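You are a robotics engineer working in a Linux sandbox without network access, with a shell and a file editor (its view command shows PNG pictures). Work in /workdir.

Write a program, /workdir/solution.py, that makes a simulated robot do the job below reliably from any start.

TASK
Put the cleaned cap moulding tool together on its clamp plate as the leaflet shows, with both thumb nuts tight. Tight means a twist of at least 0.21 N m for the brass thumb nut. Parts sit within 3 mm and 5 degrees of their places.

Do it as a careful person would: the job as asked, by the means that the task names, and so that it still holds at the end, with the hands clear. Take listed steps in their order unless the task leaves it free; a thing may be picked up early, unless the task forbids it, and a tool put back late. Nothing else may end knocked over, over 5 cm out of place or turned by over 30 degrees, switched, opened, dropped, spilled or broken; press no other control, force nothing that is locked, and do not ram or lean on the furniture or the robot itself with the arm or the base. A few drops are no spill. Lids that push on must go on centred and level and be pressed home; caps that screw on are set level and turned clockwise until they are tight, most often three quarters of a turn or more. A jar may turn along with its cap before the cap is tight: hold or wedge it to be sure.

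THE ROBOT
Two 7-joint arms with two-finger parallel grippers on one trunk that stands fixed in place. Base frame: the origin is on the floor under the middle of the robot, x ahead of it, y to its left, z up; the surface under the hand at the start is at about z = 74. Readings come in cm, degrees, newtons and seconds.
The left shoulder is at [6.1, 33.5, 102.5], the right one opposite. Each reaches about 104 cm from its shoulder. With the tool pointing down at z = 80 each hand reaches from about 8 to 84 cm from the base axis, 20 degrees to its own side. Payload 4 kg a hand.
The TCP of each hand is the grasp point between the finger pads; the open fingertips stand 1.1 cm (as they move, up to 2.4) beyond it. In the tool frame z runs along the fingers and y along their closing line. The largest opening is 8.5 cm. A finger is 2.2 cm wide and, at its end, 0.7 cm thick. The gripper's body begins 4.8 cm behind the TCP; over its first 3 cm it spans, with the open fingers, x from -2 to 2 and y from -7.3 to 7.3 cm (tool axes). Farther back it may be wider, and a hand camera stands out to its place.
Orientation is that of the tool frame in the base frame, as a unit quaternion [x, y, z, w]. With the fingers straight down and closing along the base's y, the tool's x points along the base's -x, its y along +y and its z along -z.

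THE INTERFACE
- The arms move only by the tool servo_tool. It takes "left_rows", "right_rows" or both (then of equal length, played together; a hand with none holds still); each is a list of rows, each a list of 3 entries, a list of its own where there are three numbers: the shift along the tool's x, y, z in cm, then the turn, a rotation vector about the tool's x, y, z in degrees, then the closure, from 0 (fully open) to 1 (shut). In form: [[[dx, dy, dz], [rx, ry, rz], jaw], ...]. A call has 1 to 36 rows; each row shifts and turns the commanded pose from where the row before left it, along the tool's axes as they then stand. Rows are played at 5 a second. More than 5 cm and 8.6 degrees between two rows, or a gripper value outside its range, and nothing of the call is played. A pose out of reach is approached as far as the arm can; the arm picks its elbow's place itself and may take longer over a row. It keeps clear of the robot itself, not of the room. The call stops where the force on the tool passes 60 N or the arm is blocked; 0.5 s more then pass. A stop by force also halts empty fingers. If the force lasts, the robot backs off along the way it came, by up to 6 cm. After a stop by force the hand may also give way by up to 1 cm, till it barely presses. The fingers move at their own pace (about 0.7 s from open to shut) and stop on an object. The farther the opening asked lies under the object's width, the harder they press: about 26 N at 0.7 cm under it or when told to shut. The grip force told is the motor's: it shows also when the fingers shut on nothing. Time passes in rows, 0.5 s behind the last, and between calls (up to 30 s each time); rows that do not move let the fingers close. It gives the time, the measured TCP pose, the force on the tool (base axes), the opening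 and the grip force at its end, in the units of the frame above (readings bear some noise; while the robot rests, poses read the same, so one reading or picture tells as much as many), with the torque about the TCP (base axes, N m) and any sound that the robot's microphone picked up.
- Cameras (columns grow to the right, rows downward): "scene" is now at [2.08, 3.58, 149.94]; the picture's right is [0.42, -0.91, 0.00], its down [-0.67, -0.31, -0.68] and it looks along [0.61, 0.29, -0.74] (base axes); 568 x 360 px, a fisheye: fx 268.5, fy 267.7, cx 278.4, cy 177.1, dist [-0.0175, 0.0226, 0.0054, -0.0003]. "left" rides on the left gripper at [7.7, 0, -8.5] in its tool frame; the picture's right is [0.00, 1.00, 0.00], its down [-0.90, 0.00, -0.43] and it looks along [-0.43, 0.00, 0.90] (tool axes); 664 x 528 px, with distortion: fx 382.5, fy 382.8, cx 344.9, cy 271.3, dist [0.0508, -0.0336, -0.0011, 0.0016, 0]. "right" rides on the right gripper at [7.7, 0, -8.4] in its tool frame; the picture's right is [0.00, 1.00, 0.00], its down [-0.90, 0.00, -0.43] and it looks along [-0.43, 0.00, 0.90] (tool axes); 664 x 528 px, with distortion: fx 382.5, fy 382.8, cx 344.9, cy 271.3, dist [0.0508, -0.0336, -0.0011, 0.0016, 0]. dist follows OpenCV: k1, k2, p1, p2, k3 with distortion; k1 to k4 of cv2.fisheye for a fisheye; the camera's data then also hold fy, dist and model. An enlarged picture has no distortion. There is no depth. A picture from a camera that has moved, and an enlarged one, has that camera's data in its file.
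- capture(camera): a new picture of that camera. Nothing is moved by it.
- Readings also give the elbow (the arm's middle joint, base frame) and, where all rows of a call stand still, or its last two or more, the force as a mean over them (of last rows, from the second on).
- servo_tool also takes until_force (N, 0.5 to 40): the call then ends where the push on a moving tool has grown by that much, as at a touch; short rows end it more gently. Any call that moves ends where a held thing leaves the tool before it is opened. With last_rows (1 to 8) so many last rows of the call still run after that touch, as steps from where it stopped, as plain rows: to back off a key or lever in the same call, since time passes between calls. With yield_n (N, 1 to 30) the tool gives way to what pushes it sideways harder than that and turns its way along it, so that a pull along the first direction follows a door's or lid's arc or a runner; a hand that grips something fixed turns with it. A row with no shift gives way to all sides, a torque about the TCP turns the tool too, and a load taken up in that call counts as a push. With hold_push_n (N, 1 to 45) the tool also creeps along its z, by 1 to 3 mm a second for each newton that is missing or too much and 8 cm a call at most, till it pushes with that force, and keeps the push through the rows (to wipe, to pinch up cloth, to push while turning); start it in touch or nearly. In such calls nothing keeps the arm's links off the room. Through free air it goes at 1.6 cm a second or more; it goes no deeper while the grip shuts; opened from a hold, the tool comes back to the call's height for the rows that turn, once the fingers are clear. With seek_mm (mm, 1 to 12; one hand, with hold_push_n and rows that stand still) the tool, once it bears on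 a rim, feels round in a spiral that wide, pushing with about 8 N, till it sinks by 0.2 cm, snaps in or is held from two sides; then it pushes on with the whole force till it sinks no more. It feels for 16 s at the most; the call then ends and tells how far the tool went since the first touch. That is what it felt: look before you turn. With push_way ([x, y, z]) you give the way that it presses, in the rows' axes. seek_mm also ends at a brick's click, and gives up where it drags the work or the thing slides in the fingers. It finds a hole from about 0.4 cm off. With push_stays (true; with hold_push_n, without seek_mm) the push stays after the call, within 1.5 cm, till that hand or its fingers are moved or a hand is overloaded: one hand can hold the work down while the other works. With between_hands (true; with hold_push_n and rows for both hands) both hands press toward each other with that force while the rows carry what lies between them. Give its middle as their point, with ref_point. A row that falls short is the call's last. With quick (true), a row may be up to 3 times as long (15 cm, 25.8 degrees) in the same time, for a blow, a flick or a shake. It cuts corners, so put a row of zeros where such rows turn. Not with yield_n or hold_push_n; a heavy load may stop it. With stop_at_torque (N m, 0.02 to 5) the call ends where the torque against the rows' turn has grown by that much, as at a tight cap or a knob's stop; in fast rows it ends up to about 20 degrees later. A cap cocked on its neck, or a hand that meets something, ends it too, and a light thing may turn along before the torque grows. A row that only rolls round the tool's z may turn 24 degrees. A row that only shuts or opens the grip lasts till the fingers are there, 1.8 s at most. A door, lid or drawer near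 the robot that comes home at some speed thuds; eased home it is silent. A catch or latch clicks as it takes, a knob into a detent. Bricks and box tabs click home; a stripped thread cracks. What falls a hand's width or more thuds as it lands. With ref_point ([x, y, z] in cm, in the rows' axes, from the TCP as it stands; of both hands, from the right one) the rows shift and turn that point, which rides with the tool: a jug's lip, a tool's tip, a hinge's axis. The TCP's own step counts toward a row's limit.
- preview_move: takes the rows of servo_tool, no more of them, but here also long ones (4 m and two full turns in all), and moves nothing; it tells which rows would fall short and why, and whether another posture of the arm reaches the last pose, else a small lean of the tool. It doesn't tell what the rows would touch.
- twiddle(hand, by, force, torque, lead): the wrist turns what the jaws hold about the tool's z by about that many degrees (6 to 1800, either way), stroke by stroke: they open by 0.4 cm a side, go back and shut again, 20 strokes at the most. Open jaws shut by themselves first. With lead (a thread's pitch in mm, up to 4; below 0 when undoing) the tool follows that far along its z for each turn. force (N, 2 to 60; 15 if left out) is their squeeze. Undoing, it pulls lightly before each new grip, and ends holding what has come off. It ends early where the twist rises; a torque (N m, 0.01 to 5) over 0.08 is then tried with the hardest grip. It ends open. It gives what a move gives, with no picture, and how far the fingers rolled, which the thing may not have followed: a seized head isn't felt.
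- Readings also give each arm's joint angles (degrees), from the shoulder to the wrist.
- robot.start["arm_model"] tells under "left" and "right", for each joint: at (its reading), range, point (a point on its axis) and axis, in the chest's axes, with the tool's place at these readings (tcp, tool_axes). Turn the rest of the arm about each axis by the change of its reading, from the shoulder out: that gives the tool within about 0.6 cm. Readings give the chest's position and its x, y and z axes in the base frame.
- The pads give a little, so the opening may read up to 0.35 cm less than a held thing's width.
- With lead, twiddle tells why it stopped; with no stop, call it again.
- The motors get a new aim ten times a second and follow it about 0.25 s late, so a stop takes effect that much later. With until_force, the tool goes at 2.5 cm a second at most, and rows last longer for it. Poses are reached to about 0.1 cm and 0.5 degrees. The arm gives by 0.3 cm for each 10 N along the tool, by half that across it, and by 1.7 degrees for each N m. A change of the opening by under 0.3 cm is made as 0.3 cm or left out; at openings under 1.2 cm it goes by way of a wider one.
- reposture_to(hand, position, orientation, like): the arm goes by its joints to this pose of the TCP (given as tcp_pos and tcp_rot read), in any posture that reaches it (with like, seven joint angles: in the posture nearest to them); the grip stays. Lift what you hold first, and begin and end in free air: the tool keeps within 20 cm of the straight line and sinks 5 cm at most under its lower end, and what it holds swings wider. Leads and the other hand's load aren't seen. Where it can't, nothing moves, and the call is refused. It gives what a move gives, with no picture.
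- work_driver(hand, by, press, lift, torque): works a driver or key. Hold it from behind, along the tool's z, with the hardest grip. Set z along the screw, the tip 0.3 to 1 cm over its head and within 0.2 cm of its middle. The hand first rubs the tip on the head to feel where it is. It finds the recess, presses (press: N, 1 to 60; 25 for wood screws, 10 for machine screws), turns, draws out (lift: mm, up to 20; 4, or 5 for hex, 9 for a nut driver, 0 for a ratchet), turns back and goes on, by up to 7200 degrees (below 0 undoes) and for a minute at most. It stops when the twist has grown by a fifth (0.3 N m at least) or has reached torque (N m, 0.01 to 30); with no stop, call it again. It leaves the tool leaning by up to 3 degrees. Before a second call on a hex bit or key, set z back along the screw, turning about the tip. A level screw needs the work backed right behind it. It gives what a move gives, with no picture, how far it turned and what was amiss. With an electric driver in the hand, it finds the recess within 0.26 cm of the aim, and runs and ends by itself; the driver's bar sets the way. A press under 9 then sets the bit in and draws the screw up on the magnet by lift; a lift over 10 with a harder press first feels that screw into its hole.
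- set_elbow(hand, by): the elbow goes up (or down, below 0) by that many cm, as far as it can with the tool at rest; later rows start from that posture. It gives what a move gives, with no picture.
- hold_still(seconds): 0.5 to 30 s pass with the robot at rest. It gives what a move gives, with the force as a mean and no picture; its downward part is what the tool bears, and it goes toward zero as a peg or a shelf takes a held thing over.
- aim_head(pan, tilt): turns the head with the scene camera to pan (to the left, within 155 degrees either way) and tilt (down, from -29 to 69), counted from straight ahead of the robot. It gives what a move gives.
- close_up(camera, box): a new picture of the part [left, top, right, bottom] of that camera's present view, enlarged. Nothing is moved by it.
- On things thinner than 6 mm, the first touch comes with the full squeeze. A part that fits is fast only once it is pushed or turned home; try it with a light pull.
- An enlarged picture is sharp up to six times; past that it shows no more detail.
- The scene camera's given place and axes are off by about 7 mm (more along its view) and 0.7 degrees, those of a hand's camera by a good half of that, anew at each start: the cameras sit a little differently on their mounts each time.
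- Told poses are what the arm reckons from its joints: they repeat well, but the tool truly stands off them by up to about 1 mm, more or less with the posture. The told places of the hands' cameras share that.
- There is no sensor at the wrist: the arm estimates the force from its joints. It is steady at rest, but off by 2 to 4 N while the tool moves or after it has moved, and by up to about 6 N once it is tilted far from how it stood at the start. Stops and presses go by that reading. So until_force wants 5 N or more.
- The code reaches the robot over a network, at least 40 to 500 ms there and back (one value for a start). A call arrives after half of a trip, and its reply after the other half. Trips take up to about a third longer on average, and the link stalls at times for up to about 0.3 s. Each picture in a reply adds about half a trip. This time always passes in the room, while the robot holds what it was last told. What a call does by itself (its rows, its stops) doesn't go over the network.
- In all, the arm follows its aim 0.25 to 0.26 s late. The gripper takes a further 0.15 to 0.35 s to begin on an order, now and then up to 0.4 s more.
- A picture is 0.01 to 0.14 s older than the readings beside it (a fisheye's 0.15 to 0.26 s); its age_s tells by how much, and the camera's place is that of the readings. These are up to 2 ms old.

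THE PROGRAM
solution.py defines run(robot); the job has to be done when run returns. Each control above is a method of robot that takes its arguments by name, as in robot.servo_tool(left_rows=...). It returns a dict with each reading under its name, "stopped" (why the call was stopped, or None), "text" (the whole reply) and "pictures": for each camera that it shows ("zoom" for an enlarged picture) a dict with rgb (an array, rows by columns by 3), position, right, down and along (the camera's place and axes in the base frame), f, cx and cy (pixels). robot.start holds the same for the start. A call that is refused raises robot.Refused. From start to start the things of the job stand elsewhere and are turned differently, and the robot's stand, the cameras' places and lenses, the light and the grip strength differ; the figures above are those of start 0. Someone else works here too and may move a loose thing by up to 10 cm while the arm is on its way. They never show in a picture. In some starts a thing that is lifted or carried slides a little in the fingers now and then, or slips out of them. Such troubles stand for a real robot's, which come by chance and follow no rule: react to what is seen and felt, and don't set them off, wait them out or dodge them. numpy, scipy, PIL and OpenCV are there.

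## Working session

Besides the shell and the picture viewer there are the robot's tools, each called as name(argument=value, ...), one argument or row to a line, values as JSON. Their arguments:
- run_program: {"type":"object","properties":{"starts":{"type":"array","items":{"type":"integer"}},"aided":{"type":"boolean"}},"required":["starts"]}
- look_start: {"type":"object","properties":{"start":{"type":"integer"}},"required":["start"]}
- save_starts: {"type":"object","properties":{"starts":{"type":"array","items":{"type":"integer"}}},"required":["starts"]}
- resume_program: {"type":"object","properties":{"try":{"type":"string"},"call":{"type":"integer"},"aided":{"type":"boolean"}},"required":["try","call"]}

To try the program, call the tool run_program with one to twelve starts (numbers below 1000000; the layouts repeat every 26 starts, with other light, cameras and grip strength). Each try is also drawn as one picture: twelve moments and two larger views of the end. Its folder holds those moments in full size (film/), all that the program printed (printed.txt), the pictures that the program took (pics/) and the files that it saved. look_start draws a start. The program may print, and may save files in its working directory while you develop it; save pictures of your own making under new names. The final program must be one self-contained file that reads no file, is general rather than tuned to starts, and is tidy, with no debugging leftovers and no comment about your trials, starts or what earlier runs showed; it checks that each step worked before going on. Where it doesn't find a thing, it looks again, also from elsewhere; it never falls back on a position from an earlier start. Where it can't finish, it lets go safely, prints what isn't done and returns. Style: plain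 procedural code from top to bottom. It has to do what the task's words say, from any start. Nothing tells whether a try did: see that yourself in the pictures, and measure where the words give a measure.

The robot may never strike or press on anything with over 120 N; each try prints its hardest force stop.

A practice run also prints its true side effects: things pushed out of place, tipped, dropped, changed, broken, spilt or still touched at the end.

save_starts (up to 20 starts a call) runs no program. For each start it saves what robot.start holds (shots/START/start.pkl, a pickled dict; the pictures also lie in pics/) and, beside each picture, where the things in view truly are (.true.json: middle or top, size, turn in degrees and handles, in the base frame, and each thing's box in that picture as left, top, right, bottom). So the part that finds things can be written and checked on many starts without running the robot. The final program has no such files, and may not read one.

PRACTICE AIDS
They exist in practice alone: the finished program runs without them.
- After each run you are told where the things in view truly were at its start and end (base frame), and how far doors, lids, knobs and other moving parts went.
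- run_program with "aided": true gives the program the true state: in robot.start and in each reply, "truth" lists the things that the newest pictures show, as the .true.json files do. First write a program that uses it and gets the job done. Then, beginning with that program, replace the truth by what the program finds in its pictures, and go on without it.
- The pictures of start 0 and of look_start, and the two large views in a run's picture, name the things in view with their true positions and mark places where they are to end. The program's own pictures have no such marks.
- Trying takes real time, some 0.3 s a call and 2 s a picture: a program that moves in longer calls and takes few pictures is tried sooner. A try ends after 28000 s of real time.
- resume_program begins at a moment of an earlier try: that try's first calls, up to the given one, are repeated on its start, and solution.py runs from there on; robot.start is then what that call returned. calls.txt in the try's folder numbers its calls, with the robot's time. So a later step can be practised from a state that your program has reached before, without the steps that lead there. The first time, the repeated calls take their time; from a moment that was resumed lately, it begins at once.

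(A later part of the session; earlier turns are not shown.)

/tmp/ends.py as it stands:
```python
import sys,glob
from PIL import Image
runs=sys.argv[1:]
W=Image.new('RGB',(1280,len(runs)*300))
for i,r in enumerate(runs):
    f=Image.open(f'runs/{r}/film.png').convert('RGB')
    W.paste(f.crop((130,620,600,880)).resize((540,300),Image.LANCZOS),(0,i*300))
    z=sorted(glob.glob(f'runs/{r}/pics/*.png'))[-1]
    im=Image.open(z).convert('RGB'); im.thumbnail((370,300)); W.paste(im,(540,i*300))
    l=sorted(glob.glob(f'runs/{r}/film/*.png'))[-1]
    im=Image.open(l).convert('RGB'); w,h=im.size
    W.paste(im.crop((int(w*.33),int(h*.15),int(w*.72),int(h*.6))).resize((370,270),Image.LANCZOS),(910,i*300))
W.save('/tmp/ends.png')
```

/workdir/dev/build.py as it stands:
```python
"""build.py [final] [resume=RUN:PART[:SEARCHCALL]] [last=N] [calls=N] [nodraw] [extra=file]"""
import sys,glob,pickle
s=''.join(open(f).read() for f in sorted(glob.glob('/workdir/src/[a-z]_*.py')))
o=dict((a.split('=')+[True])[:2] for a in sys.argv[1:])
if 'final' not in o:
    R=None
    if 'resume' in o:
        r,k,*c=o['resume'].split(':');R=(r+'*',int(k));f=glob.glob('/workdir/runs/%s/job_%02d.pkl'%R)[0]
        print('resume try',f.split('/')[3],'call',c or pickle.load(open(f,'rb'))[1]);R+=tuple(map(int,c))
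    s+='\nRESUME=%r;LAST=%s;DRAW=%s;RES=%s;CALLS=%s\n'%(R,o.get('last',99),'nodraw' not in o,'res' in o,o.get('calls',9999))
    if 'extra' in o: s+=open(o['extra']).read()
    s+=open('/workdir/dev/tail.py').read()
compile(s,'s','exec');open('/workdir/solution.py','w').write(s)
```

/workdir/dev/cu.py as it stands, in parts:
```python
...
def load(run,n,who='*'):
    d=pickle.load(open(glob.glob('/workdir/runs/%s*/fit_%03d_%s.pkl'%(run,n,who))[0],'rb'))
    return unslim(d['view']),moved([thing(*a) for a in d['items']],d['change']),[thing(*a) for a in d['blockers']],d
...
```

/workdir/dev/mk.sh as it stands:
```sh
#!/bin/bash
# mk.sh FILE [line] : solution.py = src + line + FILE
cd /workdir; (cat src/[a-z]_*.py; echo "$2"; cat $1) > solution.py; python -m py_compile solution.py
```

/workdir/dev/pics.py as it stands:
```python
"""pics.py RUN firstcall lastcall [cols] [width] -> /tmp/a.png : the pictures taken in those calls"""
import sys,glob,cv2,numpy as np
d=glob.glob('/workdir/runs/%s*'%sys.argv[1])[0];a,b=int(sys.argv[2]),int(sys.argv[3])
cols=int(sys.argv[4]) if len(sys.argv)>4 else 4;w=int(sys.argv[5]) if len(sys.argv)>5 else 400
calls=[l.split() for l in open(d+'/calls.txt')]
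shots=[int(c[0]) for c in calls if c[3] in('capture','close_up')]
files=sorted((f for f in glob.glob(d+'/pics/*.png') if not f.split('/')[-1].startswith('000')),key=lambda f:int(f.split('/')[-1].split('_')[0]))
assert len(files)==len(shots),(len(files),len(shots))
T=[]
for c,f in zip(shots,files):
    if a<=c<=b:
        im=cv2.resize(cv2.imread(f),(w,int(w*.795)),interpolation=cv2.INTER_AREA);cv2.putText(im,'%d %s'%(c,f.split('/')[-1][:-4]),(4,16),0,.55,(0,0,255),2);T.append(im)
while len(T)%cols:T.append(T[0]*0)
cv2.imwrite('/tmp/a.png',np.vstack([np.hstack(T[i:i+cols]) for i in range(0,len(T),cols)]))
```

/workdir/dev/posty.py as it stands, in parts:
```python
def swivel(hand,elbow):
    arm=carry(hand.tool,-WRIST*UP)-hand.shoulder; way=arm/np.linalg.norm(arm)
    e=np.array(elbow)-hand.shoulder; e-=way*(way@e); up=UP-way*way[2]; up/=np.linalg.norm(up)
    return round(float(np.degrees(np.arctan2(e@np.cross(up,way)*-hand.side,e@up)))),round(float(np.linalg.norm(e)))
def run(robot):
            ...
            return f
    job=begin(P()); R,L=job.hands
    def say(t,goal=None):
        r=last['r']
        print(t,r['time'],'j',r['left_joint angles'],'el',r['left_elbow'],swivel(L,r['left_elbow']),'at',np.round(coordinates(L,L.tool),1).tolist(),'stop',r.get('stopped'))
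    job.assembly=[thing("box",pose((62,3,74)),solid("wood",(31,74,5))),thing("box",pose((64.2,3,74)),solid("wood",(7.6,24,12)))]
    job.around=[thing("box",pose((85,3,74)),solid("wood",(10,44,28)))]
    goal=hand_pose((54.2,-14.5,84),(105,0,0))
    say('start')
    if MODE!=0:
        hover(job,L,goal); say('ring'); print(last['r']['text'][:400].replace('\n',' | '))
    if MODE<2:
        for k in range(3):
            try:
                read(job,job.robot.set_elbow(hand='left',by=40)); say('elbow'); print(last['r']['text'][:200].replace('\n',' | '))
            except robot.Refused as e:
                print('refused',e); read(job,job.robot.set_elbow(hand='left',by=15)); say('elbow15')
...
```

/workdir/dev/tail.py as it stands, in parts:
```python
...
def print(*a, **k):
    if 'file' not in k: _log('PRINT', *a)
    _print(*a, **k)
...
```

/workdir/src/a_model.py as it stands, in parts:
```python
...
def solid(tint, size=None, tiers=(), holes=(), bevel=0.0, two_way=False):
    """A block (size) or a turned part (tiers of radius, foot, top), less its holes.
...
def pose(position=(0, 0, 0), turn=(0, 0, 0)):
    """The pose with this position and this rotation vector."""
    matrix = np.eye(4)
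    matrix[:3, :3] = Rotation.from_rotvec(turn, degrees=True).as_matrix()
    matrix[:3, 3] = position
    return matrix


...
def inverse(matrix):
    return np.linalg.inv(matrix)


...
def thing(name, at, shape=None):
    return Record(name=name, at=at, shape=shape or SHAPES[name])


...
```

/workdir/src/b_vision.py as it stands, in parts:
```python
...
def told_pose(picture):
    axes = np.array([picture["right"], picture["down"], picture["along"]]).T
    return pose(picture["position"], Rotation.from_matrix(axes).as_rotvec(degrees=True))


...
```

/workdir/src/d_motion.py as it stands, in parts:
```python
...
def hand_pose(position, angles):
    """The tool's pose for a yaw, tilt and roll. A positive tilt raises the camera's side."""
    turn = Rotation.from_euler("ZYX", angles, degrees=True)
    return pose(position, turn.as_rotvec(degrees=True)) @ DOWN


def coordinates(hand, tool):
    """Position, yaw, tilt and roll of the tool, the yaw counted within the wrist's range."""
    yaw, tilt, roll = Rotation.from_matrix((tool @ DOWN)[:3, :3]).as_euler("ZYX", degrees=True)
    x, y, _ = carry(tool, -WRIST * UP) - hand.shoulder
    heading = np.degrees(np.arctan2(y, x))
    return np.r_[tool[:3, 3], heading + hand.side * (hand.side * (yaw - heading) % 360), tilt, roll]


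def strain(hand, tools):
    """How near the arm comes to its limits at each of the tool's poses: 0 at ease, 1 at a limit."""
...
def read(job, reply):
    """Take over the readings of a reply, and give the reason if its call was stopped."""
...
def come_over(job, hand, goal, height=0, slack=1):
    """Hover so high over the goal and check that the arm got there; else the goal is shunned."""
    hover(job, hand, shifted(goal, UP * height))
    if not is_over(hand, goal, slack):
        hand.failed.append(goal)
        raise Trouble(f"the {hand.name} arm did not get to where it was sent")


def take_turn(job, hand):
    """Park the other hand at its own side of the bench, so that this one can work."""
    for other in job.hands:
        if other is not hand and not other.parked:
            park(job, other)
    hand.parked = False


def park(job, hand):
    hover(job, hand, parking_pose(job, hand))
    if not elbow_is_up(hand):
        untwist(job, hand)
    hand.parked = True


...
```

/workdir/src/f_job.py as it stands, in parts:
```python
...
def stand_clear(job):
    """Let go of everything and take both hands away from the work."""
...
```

```bash
cd /workdir; python - <<'E'
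import json
cams={n:json.load(open(f'runs/030_start25/pics/{n}_zoom.json')) for n in (398,404,410)}
s=open('dev/posty.py').read()
s=s[:s.index("    say('start')")]+'''
    job.around.append(thing("box",pose((60,-60,74)),solid("wood",(36,50,10))))
    CAMS=%r
    global untwist
    real=untwist
    def untwist(job,hand):
        t=last['r']['time']; j=last['r'][hand.name+'_joint angles']; real(job,hand)
        print('  untwist',hand.name,j,'->',last['r'][hand.name+'_joint angles'],round(last['r']['time']-t,1),'s')
    say('start'); come_over(job,L,goal); say('ring'); park(job,L); say('park')
    T={n:told_pose(c)@inverse(L.eye) for n,c in CAMS.items()}
    for n in T: come_over(job,L,T[n]); say(n)
    park(job,L); say('park')
    read(job,job.robot.set_elbow(hand='left',by=-14)); L.aim=L.tool; say('low'); park(job,L); say('park')
    rng=np.random.default_rng(3); n=0; bad=0; low=[]
    for k in range(12):
        h=job.hands[k%%2]; take_turn(job,h)
        for i in range(4):
            while True:
                seat=i%%2
                p=(64.2,rng.uniform(-6,12),91) if seat else (rng.uniform(38,56),rng.uniform(-32,35),85)
                g=hand_pose(p,(rng.uniform(0,360),rng.uniform(-30,40) if seat else rng.choice([rng.uniform(-41,56),rng.uniform(30,56)]),rng.uniform(-10,10)))
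                if strain(h,g)[0]<0.9: break
            n+=1
            try: come_over(job,h,g)
            except (Trouble,robot.Refused) as e:
                bad+=1; print(e,np.round(coordinates(h,g)),np.round(coordinates(h,h.tool)),strain(h,g),last['r'][h.name+'_joint angles'])
            low.append(abs(swivel(h,h.elbow)[0]))
    print(n,'moves',bad,'failed; swivels',sorted(low)[::-4])
    stand_clear(job)
'''%cams
open('dev/postz.py','w').write(s)
E
dev/mk.sh dev/postz.py
```

```text
(no output)
```

resume_program(
  try="030_start25",
  call=381,
  aided=true,
)

```text
start 25: the program ran to its end; ended at 1169 s after 77 calls; force stops 0; side effects: none; picture: runs/035_start25/film.png
truly, at the start (base frame, cm): ejector plate middle [53.7, 28.5, 76.5], turned -90.0 degrees; retainer plate middle [52.2, 3.0, 76.4], turned -90.0 degrees; core plate middle [63.2, 28.5, 76.8], turned -90.0 degrees; cavity plate middle [73.0, 28.5, 77.0], turned -90.0 degrees; riser block middle [52.2, 15.8, 77.2], turned -90.0 degrees; ejector pin middle [74.0, -19.9, 78.4], turned -90.0 degrees; return spring middle [73.6, -3.7, 76.3], turned -113.0 degrees; core insert middle [75.4, 3.0, 76.2], turned -160.0 degrees; stripper ring middle [66.3, -26.2, 75.6], turned -40.0 degrees; cavity insert middle [59.0, -23.6, 76.2], turned -111.0 degrees; riser block middle [52.2, -9.8, 77.2], turned -90.0 degrees; ejector pin middle [74.0, -30.7, 78.4], turned -90.0 degrees; return spring middle [65.4, -21.5, 76.3], turned 135.0 degrees; core insert middle [59.1, -18.3, 76.2], turned 36.0 degrees; stripper ring middle [60.9, -32.9, 75.6], turned 175.0 degrees; cavity insert middle [44.6, -31.0, 75.6], turned 86.0 degrees
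truly, at the end (base frame, cm): ejector plate middle [64.2, 3.1, 77.1], turned -90.0 degrees; retainer plate middle [64.2, 3.1, 78.0], turned -90.0 degrees; core plate middle [64.3, 3.1, 81.4], turned -90.0 degrees; cavity plate middle [64.2, 3.1, 83.2], turned -90.0 degrees; riser block middle [64.2, 12.0, 78.6], turned -90.0 degrees; cavity insert middle [64.2, 6.6, 84.2], turned -158.0 degrees; riser block middle [64.3, -5.9, 78.6], turned -90.0 degrees; cavity insert middle [64.2, -0.6, 84.2], turned 161.0 degrees; locating ring middle [54.2, -14.5, 75.7], turned 97.0 degrees; brass thumb nut middle [50.6, -24.3, 75.9], turned -21.0 degrees; brass thumb nut middle [53.6, -30.7, 75.9], turned -90.0 degrees; blue t-shirt middle [59.3, -47.1, 78.6], its own corners (two of the hem, then the upper outer ends) [[63.6, -37.3, 74.2], [61.8, -40.5, 74.1], [55.4, -37.4, 77.1], [56.8, -37.5, 74.4]], the middle of its top edge [57.2, -52.9, 81.9], 12% lying open; folded blue t-shirt middle [63.1, -74.9, 76.9], turned -89.0 degrees; folded blue t-shirt middle [64.8, -74.4, 74.9], turned -91.0 degrees
start 826.9 j [-38.6, 71.7, -114.6, 90.5, -110.4, -117.3, 175.4] el [36.2, 58.9, 116.2] (-99, 25) at [49.1, 35.9, 98.2, 124.4, -4.3, -0.2] stop None
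  untwist left [16.9, 84.1, -109.1, 58.9, -85.3, -109.9, 175.4] -> [-27.6, 16.8, -13.4, 95.9, 4.0, 67.7, 103.4] 10.7 s
ring 848.1 j [40.3, 63.3, -13.7, 40.5, 12.5, 77.5, 25.5] el [35.0, 9.19, 121.5] (-15, 12) at [54.3, -14.4, 83.8, 105.1, -0.3, 0.2] stop None
park 853.2 j [-30.1, 17.0, -16.5, 96.0, 4.8, 67.6, 101.9] el [16.22, 39.6, 142.81] (-6, 27) at [44.9, 45.0, 100.0, 90.5, 0.2, -0.3] stop None
398 859.9 j [93.6, 59.9, 23.6, 72.1, 44.7, 45.6, -112.7] el [4.3, -3.49, 123.39] (19, 21) at [38.5, -29.4, 85.3, 181.4, 51.8, 6.5] stop None
404 865.0 j [18.3, 56.3, -5.7, 48.8, -16.1, 73.3, -91.6] el [39.41, 22.49, 125.91] (-6, 15) at [64.4, -0.2, 88.9, 254.6, -20.3, 0.2] stop None
410 866.7 j [16.9, 54.7, -5.5, 47.6, -16.1, 76.3, -91.4] el [39.0, 23.6, 126.89] (-6, 15) at [64.8, 1.6, 91.3, 255.0, -20.2, 0.3] stop None
park 872.6 j [-45.5, 20.6, -38.6, 94.9, 13.4, 69.3, 94.2] el [15.61, 43.8, 142.01] (-16, 26) at [45.1, 45.0, 100.0, 89.5, 0.2, -0.0] stop None
low 875.5 j [-63.3, 54.1, -99.5, 94.4, 53.2, 95.0, 54.4] el [20.01, 63.69, 127.58] (-72, 26) at [45.1, 45.0, 100.0, 89.7, 0.2, -0.0] stop None
  untwist left [-63.5, 53.9, -99.4, 94.6, 53.0, 94.8, 54.0] -> [-28.0, 17.0, -14.1, 95.6, 4.3, 68.0, 102.8] 5.5 s
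park 882.3 j [-28.0, 17.0, -14.1, 95.6, 4.3, 68.0, 102.8] el [16.5, 39.21, 142.81] (-5, 26) at [45.1, 45.0, 100.0, 90.2, 0.2, 0.0] stop None
48 moves 0 failed; swivels [52, 39, 37, 33, 24, 22, 20, 19, 16, 12, 6, 3]
```

```bash
cd /workdir; python dev/build.py final; awk 'length>100' solution.py; python -m pyflakes solution.py 2>&1 | head; cp solution.py /tmp/final_v3.py; cp -r src /tmp/src_bak_v3; diff /tmp/final_v2.py solution.py
```

```text
python3.13: No module named pyflakes
756c756,761
<     fits = [item for _, item in sorted(tried, key=lambda both: -both[0])[:2 if upright else 6]]
---
>     ranked = [item for _, item in sorted(tried, key=lambda both: -both[0])]
>     fits = ranked[:2 if upright else 6]
>     # The best are often much alike, so the best of quite other stances are refined as well.
>     for item in () if upright else ranked:
>         if len(fits) < 9 and all(item.at[:3, 2] @ other.at[:3, 2] < 0.8 for other in fits):
>             fits.append(item)
905a911
> EASY_POSTURE = [-17, 20, 0, 85, 0, 80, 90]  # joint angles of either arm, with its elbow up
952c958,959
<         hand.roll = reply[hand.name + "_joint angles"][6]
---
>         hand.bend, hand.roll = reply[hand.name + "_joint angles"][5:]
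>         hand.elbow = np.array(reply[hand.name + "_elbow"])
1054a1062,1110
> def easiest_route(job, hand, goal, extra):
>     """The straight route to the goal, or a detour if that comes too near the arm's limits.
> 
>     A detour leads nearer to the arm, or has the hand turn or tilt earlier or later.
>     """
>     start, end = coordinates(hand, hand.aim), coordinates(hand, goal)
>     path = route(job, hand, [start, end], extra)
>     limit = max(0.8, strain(hand, [path[0], path[-1]]).max() + 0.1)
> 
>     def excess(poses):
>         return np.sum(np.maximum(strain(hand, poses) - limit, 0) ** 2)
> 
>     if not excess(path):
>         return path
>     half, height = (start + end) / 2, path[len(path) // 2][2, 3]
>     places = half[:2], (2 * half[:2] + (40, 25 * hand.side)) / 3
>     corners = [np.r_[place, height, yaw, tilt, half[5]] for tilt, yaw, place
>                in product((half[4], 0, -20), (half[3], start[3], end[3]), places)]
>     corner = min(corners, key=lambda corner: excess(
>         poses_of(between(start, corner, 4) + between(corner, end, 4))))
>     return min(path, route(job, hand, [start, corner, end], extra), key=excess)
> 
> 
> def is_over(hand, goal, slack=1):
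>     """Whether the tool stands at the goal or straight above it, to so many cm."""
>     turn = turn_of(inverse(goal) @ hand.tool)
>     return max(np.linalg.norm((hand.tool - goal)[:2, 3]), np.linalg.norm(turn) / 6) < slack
> 
> 
> def elbow_is_up(hand):
>     way = carry(hand.tool, -WRIST * UP) - hand.shoulder
>     side = np.cross(way, UP), np.cross(way, hand.elbow - hand.shoulder)
>     return side[0] @ side[1] > 0.6 * np.linalg.norm(side[0]) * np.linalg.norm(side[1])
> 
> 
> def parking_pose(job, hand):
>     return hand_pose((45, 45 * hand.side, job.table + 26), (90 * hand.side, 0, 0))
> 
> 
> def untwist(job, hand):
>     """Lift the tool, and take the arm by its joints to an easy posture at its parking place."""
>     goal = parking_pose(job, hand)
>     glide(job, hand, shifted(hand.aim, UP * max(0, (goal - hand.aim)[2, 3])), 2)
>     read(job, job.robot.reposture_to(
>         hand=hand.name, position=goal[:3, 3].tolist(), like=EASY_POSTURE,
>         orientation=Rotation.from_matrix(goal[:3, :3]).as_quat().tolist()))
>     hand.aim = hand.tool
> 
> 
1056c1112,1115
<     """Bring the tool to the goal, or to as little above it as keeps everything clear."""
---
>     """Bring the tool to the goal, or to as little above it as keeps everything clear.
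> 
>     An arm whose wrist has flipped over or whose elbow has swung aside loses much of its reach.
>     """
1058,1065c1117,1120
<         start, end = coordinates(hand, hand.aim), coordinates(hand, goal)
<         nearer = (start + end) / 2
<         nearer[:2] = (2 * nearer[:2] + (40, 25 * hand.side)) / 3
<         path = route(job, hand, [start, end], extra)
<         if strain(hand, path).max() > 1.1:
<             path = min(path, route(job, hand, [start, nearer, end], extra),
<                        key=lambda path: np.maximum(strain(hand, path) - 1, 0).sum())
<         stopped = play(job, hand, path)
---
>         stopped = play(job, hand, easiest_route(job, hand, goal, extra))
>         if hand.bend < 0 or not (is_over(hand, goal) or elbow_is_up(hand)):
>             untwist(job, hand)
>             stopped = "it got twisted"
1070a1126,1133
> def come_over(job, hand, goal, height=0, slack=1):
>     """Hover so high over the goal and check that the arm got there; else the goal is shunned."""
>     hover(job, hand, shifted(goal, UP * height))
>     if not is_over(hand, goal, slack):
>         hand.failed.append(goal)
>         raise Trouble(f"the {hand.name} arm did not get to where it was sent")
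> 
> 
1080c1143,1145
<     hover(job, hand, hand_pose((45, 45 * hand.side, job.table + 26), (90 * hand.side, 0, 0)))
---
>     hover(job, hand, parking_pose(job, hand))
>     if not elbow_is_up(hand):
>         untwist(job, hand)
1673c1738,1741
<     """Take a part up. Its place is measured again from just above it."""
---
>     """Take a part up. Its place is measured again from just above it.
> 
>     The hand's pose counts as a failed one until the part is in the grip.
>     """
1677c1745,1746
<     hover(job, hand, item.at @ move.source @ grip.at @ pose(-5 * UP))
---
>     hand.failed.append(item.at @ move.source @ grip.at)
>     come_over(job, hand, hand.failed[-1] @ pose(-5 * UP), slack=3)
1685d1753
<         hand.failed.append(goal)
1690a1759
>     hand.failed.pop()
1708,1711c1777
<     hover(job, hand, tool)
<     if np.linalg.norm((hand.tool - tool)[:2, 3]) > 1 or lean_of(inverse(tool) @ hand.tool) > 6:
<         hand.failed.append(tool)
<         raise Trouble(f"the arm does not reach the spot for the {item.name}")
---
>     come_over(job, hand, tool)
1796c1862
<     hover(job, hand, over_seat(job, hand, seat, clear + 1.5))
---
>     come_over(job, hand, over_seat(job, hand, seat, 0), clear + 1.5)
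```

run_program(
  starts=[77,84,105,119],
)

```text
start 77: the program ran to its end; ended at 1193 s after 420 calls; force stops 0; side effects: none; picture: runs/036_start77/film.png
truly, at the start (base frame, cm): ejector plate middle [53.7, 28.5, 76.5], turned -90.0 degrees; retainer plate middle [52.2, 3.0, 76.4], turned -90.0 degrees; core plate middle [63.2, 28.5, 76.8], turned -90.0 degrees; cavity plate middle [73.0, 28.5, 77.0], turned -90.0 degrees; riser block middle [52.2, 15.8, 77.2], turned -90.0 degrees; ejector pin middle [74.0, -19.9, 78.4], turned -90.0 degrees; return spring middle [73.6, -3.7, 76.3], turned -113.0 degrees; core insert middle [75.4, 3.0, 76.2], turned -160.0 degrees; stripper ring middle [66.3, -26.2, 75.6], turned -40.0 degrees; cavity insert middle [59.0, -23.6, 76.2], turned -111.0 degrees; riser block middle [52.2, -9.8, 77.2], turned -90.0 degrees; ejector pin middle [74.0, -30.7, 78.4], turned -90.0 degrees; return spring middle [65.4, -21.5, 76.3], turned 135.0 degrees; core insert middle [59.1, -18.3, 76.2], turned 36.0 degrees; stripper ring middle [60.9, -32.9, 75.6], turned 175.0 degrees; cavity insert middle [44.6, -31.0, 75.6], turned 86.0 degrees
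truly, at the end (base frame, cm): ejector plate middle [64.2, 3.0, 77.1], turned -90.0 degrees; retainer plate middle [64.2, 3.0, 78.0], turned -90.0 degrees; core plate middle [64.2, 3.0, 81.4], turned -90.0 degrees; cavity plate middle [64.2, 3.0, 83.2], turned -90.0 degrees; riser block middle [64.2, 12.0, 78.6], turned -90.0 degrees; ejector pin middle [64.2, 6.6, 80.3], turned -90.0 degrees; core insert middle [64.2, 6.6, 82.5], turned -101.0 degrees; stripper ring middle [64.2, 6.6, 82.6], turned -71.0 degrees; cavity insert middle [64.2, 6.5, 84.2], turned -152.0 degrees; riser block middle [64.2, -6.0, 78.6], turned -90.0 degrees; ejector pin middle [64.2, -0.6, 80.3], turned -60.0 degrees; core insert middle [64.2, -0.5, 82.5], turned 19.0 degrees; stripper ring middle [64.2, -0.5, 82.6], turned 175.0 degrees; cavity insert middle [64.2, -0.6, 84.2], turned 167.0 degrees; locating ring middle [64.1, 2.9, 84.7], turned 97.0 degrees; brass thumb nut middle [64.2, 12.0, 84.9], turned -52.0 degrees
Trying again: the fingers missed the core insert.
Trying again: the cavity insert is no longer where it was.
A thumb nut is down and resists a twist of 0.46 N m.
A thumb nut is down and resists a twist of 0.36 N m.
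The tool is assembled and both thumb nuts are tight.

start 84: the program ran to its end; ended at 1107 s after 389 calls; force stops 0; side effects: none; picture: runs/036_start84/film.png
truly, at the start (base frame, cm): ejector plate middle [53.7, 28.5, 76.5], turned -90.0 degrees; retainer plate middle [52.2, 3.0, 76.4], turned -90.0 degrees; core plate middle [63.2, 28.5, 76.8], turned -90.0 degrees; cavity plate middle [73.0, 28.5, 77.0], turned -90.0 degrees; riser block middle [55.7, 15.5, 77.2], turned 166.0 degrees; return spring middle [71.2, -4.7, 76.3], turned 96.0 degrees; core insert middle [69.8, -12.3, 76.2], turned -128.0 degrees; cavity insert middle [60.4, -19.9, 76.2], turned -90.0 degrees; riser block middle [52.2, -9.8, 77.2], turned -90.0 degrees; ejector pin middle [74.0, -30.7, 78.4], turned -90.0 degrees; stripper ring middle [67.9, -34.5, 75.2], turned 104.0 degrees; cavity insert middle [79.2, -30.2, 75.1], turned 113.0 degrees; sprue bush middle [75.5, -10.0, 76.8], turned -31.0 degrees; locating ring middle [51.5, -14.5, 75.7], turned -169.0 degrees; brass thumb nut middle [54.3, -22.3, 75.9], turned 29.0 degrees; brass thumb nut middle [54.4, -33.6, 75.9], turned -176.0 degrees
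truly, at the end (base frame, cm): ejector plate middle [64.2, 3.0, 77.1], turned -90.0 degrees; retainer plate middle [64.2, 3.0, 78.0], turned -90.0 degrees; core plate middle [64.2, 3.1, 81.4], turned -90.0 degrees; cavity plate middle [64.2, 3.0, 83.2], turned -90.0 degrees; riser block middle [64.2, 12.0, 78.6], turned 90.0 degrees; ejector pin middle [64.2, 6.6, 80.3], turned -90.0 degrees; core insert middle [64.3, 6.6, 82.5], turned -173.0 degrees; stripper ring middle [64.3, 6.7, 82.6], turned -83.0 degrees; cavity insert middle [64.2, 6.5, 84.2], turned -135.0 degrees; riser block middle [64.2, -5.9, 78.6], turned -90.0 degrees; ejector pin middle [64.2, -0.5, 80.3], turned -60.0 degrees; core insert middle [64.2, -0.5, 82.5], turned 174.0 degrees; stripper ring middle [64.2, -0.5, 82.6], turned 144.0 degrees; cavity insert middle [64.2, -0.6, 84.2], turned -157.0 degrees; locating ring middle [64.2, 3.0, 84.7], turned -169.0 degrees; brass thumb nut middle [64.2, 12.0, 84.9], turned -9.0 degrees
Trying again: the fingers met something beside the riser block.
A thumb nut is down and resists a twist of 0.43 N m.
A thumb nut is down and resists a twist of 0.57 N m.
The tool is assembled and both thumb nuts are tight.

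start 105: the program ran to its end; ended at 1133 s after 397 calls; force stops 0; side effects: none; picture: runs/036_start105/film.png
truly, at the start (base frame, cm): ejector plate middle [53.7, 28.5, 76.5], turned -90.0 degrees; retainer plate middle [52.2, 3.0, 76.4], turned -90.0 degrees; core plate middle [63.2, 28.5, 76.8], turned -90.0 degrees; cavity plate middle [73.0, 28.5, 77.0], turned -90.0 degrees; riser block middle [54.1, 17.3, 77.2], turned 85.0 degrees; ejector pin middle [74.0, -19.9, 78.4], turned -90.0 degrees; return spring middle [74.4, -10.2, 76.3], turned 71.0 degrees; core insert middle [69.9, -15.3, 76.2], turned 145.0 degrees; stripper ring middle [68.6, -24.7, 75.6], turned 115.0 degrees; cavity insert middle [50.7, -8.2, 76.2], turned -19.0 degrees; riser block middle [50.7, -17.6, 77.2], turned 120.0 degrees; ejector pin middle [74.0, -30.7, 78.4], turned -90.0 degrees; return spring middle [74.0, -25.3, 76.3], turned -90.0 degrees; core insert middle [65.1, -19.0, 76.2], turned 11.0 degrees; stripper ring middle [82.0, -23.1, 74.4], turned -131.0 degrees; cavity insert middle [44.4, -37.0, 75.0], turned 40.0 degrees
truly, at the end (base frame, cm): ejector plate middle [64.2, 3.0, 77.1], turned -90.0 degrees; retainer plate middle [64.3, 3.0, 78.0], turned -90.0 degrees; core plate middle [64.2, 3.1, 81.4], turned -90.0 degrees; cavity plate middle [64.2, 3.1, 83.2], turned -90.0 degrees; riser block middle [64.3, 12.1, 78.6], turned 90.0 degrees; cavity insert middle [64.3, -0.6, 84.2], turned -19.0 degrees; riser block middle [64.3, -5.9, 78.6], turned 90.0 degrees; cavity insert middle [64.2, 6.6, 84.2], turned -56.0 degrees; locating ring middle [64.3, 3.1, 84.7], turned -45.0 degrees; brass thumb nut middle [64.2, 12.0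, 84.9], turned -29.0 degrees; brass thumb nut middle [64.2, -6.0, 84.9], turned -146.0 degrees; blue t-shirt middle [59.3, -47.1, 78.6], its own corners (two of the hem, then the upper outer ends) [[63.6, -37.3, 74.2], [61.8, -40.5, 74.1], [55.4, -37.4, 77.1], [56.8, -37.5, 74.4]], the middle of its top edge [57.2, -52.9, 81.9], 12% lying open; folded blue t-shirt middle [63.1, -74.9, 76.9], turned -89.0 degrees; folded blue t-shirt middle [64.8, -74.4, 74.9], turned -91.0 degrees
A thumb nut is down and resists a twist of 0.60 N m.
A thumb nut is down and resists a twist of 0.54 N m.
The tool is assembled and both thumb nuts are tight.

start 119: the program ran to its end; ended at 1352 s after 453 calls; force stops 0; side effects: none; picture: runs/036_start119/film.png
truly, at the start (base frame, cm): ejector plate middle [53.7, 28.5, 76.5], turned -90.0 degrees; retainer plate middle [52.2, 3.0, 76.4], turned -90.0 degrees; core plate middle [63.2, 28.5, 76.8], turned -90.0 degrees; cavity plate middle [73.0, 28.5, 77.0], turned -90.0 degrees; riser block middle [52.2, 15.8, 77.2], turned -90.0 degrees; ejector pin middle [74.0, -19.9, 78.4], turned -90.0 degrees; return spring middle [67.9, -14.2, 76.3], turned 54.0 degrees; stripper ring middle [68.9, -25.0, 75.6], turned -9.0 degrees; cavity insert middle [52.8, -20.1, 76.2], turned 122.0 degrees; riser block middle [55.1, -11.9, 77.2], turned -95.0 degrees; ejector pin middle [74.0, -30.7, 78.4], turned -90.0 degrees; return spring middle [54.7, -7.3, 76.3], turned 12.0 degrees; core insert middle [67.2, -19.9, 76.2], turned -90.0 degrees; stripper ring middle [80.9, -37.5, 74.4], turned -95.0 degrees; cavity insert middle [42.7, -34.8, 75.0], turned -169.0 degrees; sprue bush middle [70.9, -8.2, 76.8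], turned 8.0 degrees
truly, at the end (base frame, cm): ejector plate middle [64.2, 3.1, 77.1], turned -90.0 degrees; retainer plate middle [64.2, 3.1, 78.0], turned -90.0 degrees; core plate middle [64.3, 3.1, 81.4], turned -90.0 degrees; cavity plate middle [64.2, 3.1, 83.2], turned -90.0 degrees; riser block middle [64.3, 12.0, 78.6], turned -90.0 degrees; ejector pin middle [64.3, 6.7, 80.3], turned -90.0 degrees; core insert middle [64.3, 6.7, 82.5], turned 122.0 degrees; stripper ring middle [64.3, 6.7, 82.6], turned -40.0 degrees; cavity insert middle [64.2, -0.5, 84.2], turned 124.0 degrees; riser block middle [64.2, -5.9, 78.6], turned -90.0 degrees; ejector pin middle [64.2, -0.5, 80.3], turned -60.0 degrees; core insert middle [64.3, -0.5, 82.5], turned -92.0 degrees; stripper ring middle [64.3, -0.5, 82.6], turned -5.0 degrees; cavity insert middle [64.3, 6.7, 84.2], turned 168.0 degrees; sprue bush middle [64.3, 3.1, 84.0], turned 83.0 degrees; locating ring middle [64.3, 3.2, 84.7], turned -134.0 degrees
Trying again: the core insert slipped out of the fingers.
A thumb nut is down and resists a twist of 0.35 N m.
A thumb nut is down and resists a twist of 0.31 N m.
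The tool is assembled and both thumb nuts are tight.
```

```bash
cd /workdir; python /tmp/ends.py 036_start77 036_start84 036_start105 036_start119; python dev/pics.py 036_start84 34 80 8 160; cp /tmp/a.png /tmp/b.png; python dev/pics.py 036_start77 175 250 8 160; python - <<'E'
import cv2,numpy as np
cv2.imwrite('/tmp/a.png',np.vstack([cv2.imread('/tmp/b.png'),cv2.imread('/tmp/a.png')]))
E
sed -n 34,62p runs/036_start84/calls.txt | tr '\n' ';'
```

```text
34 44.8 s servo_tool;35 44.8 s capture;36 46.9 s servo_tool;37 46.9 s capture;38 70.6 s servo_tool;39 71.8 s servo_tool;40 74.9 s servo_tool;41 75.0 s close_up;42 76.5 s servo_tool;43 78.2 s servo_tool;44 79.8 s servo_tool;45 80.9 s servo_tool;46 83.3 s servo_tool;47 83.4 s capture;48 85.1 s servo_tool;49 85.1 s capture;50 87.0 s servo_tool;51 87.2 s capture;52 88.8 s servo_tool;53 88.9 s capture;54 111.3 s servo_tool;55 113.1 s servo_tool;56 113.1 s close_up;57 114.8 s servo_tool;58 114.9 s close_up;59 116.7 s servo_tool;60 116.8 s close_up;61 118.4 s servo_tool;62 118.5 s close_up;
```

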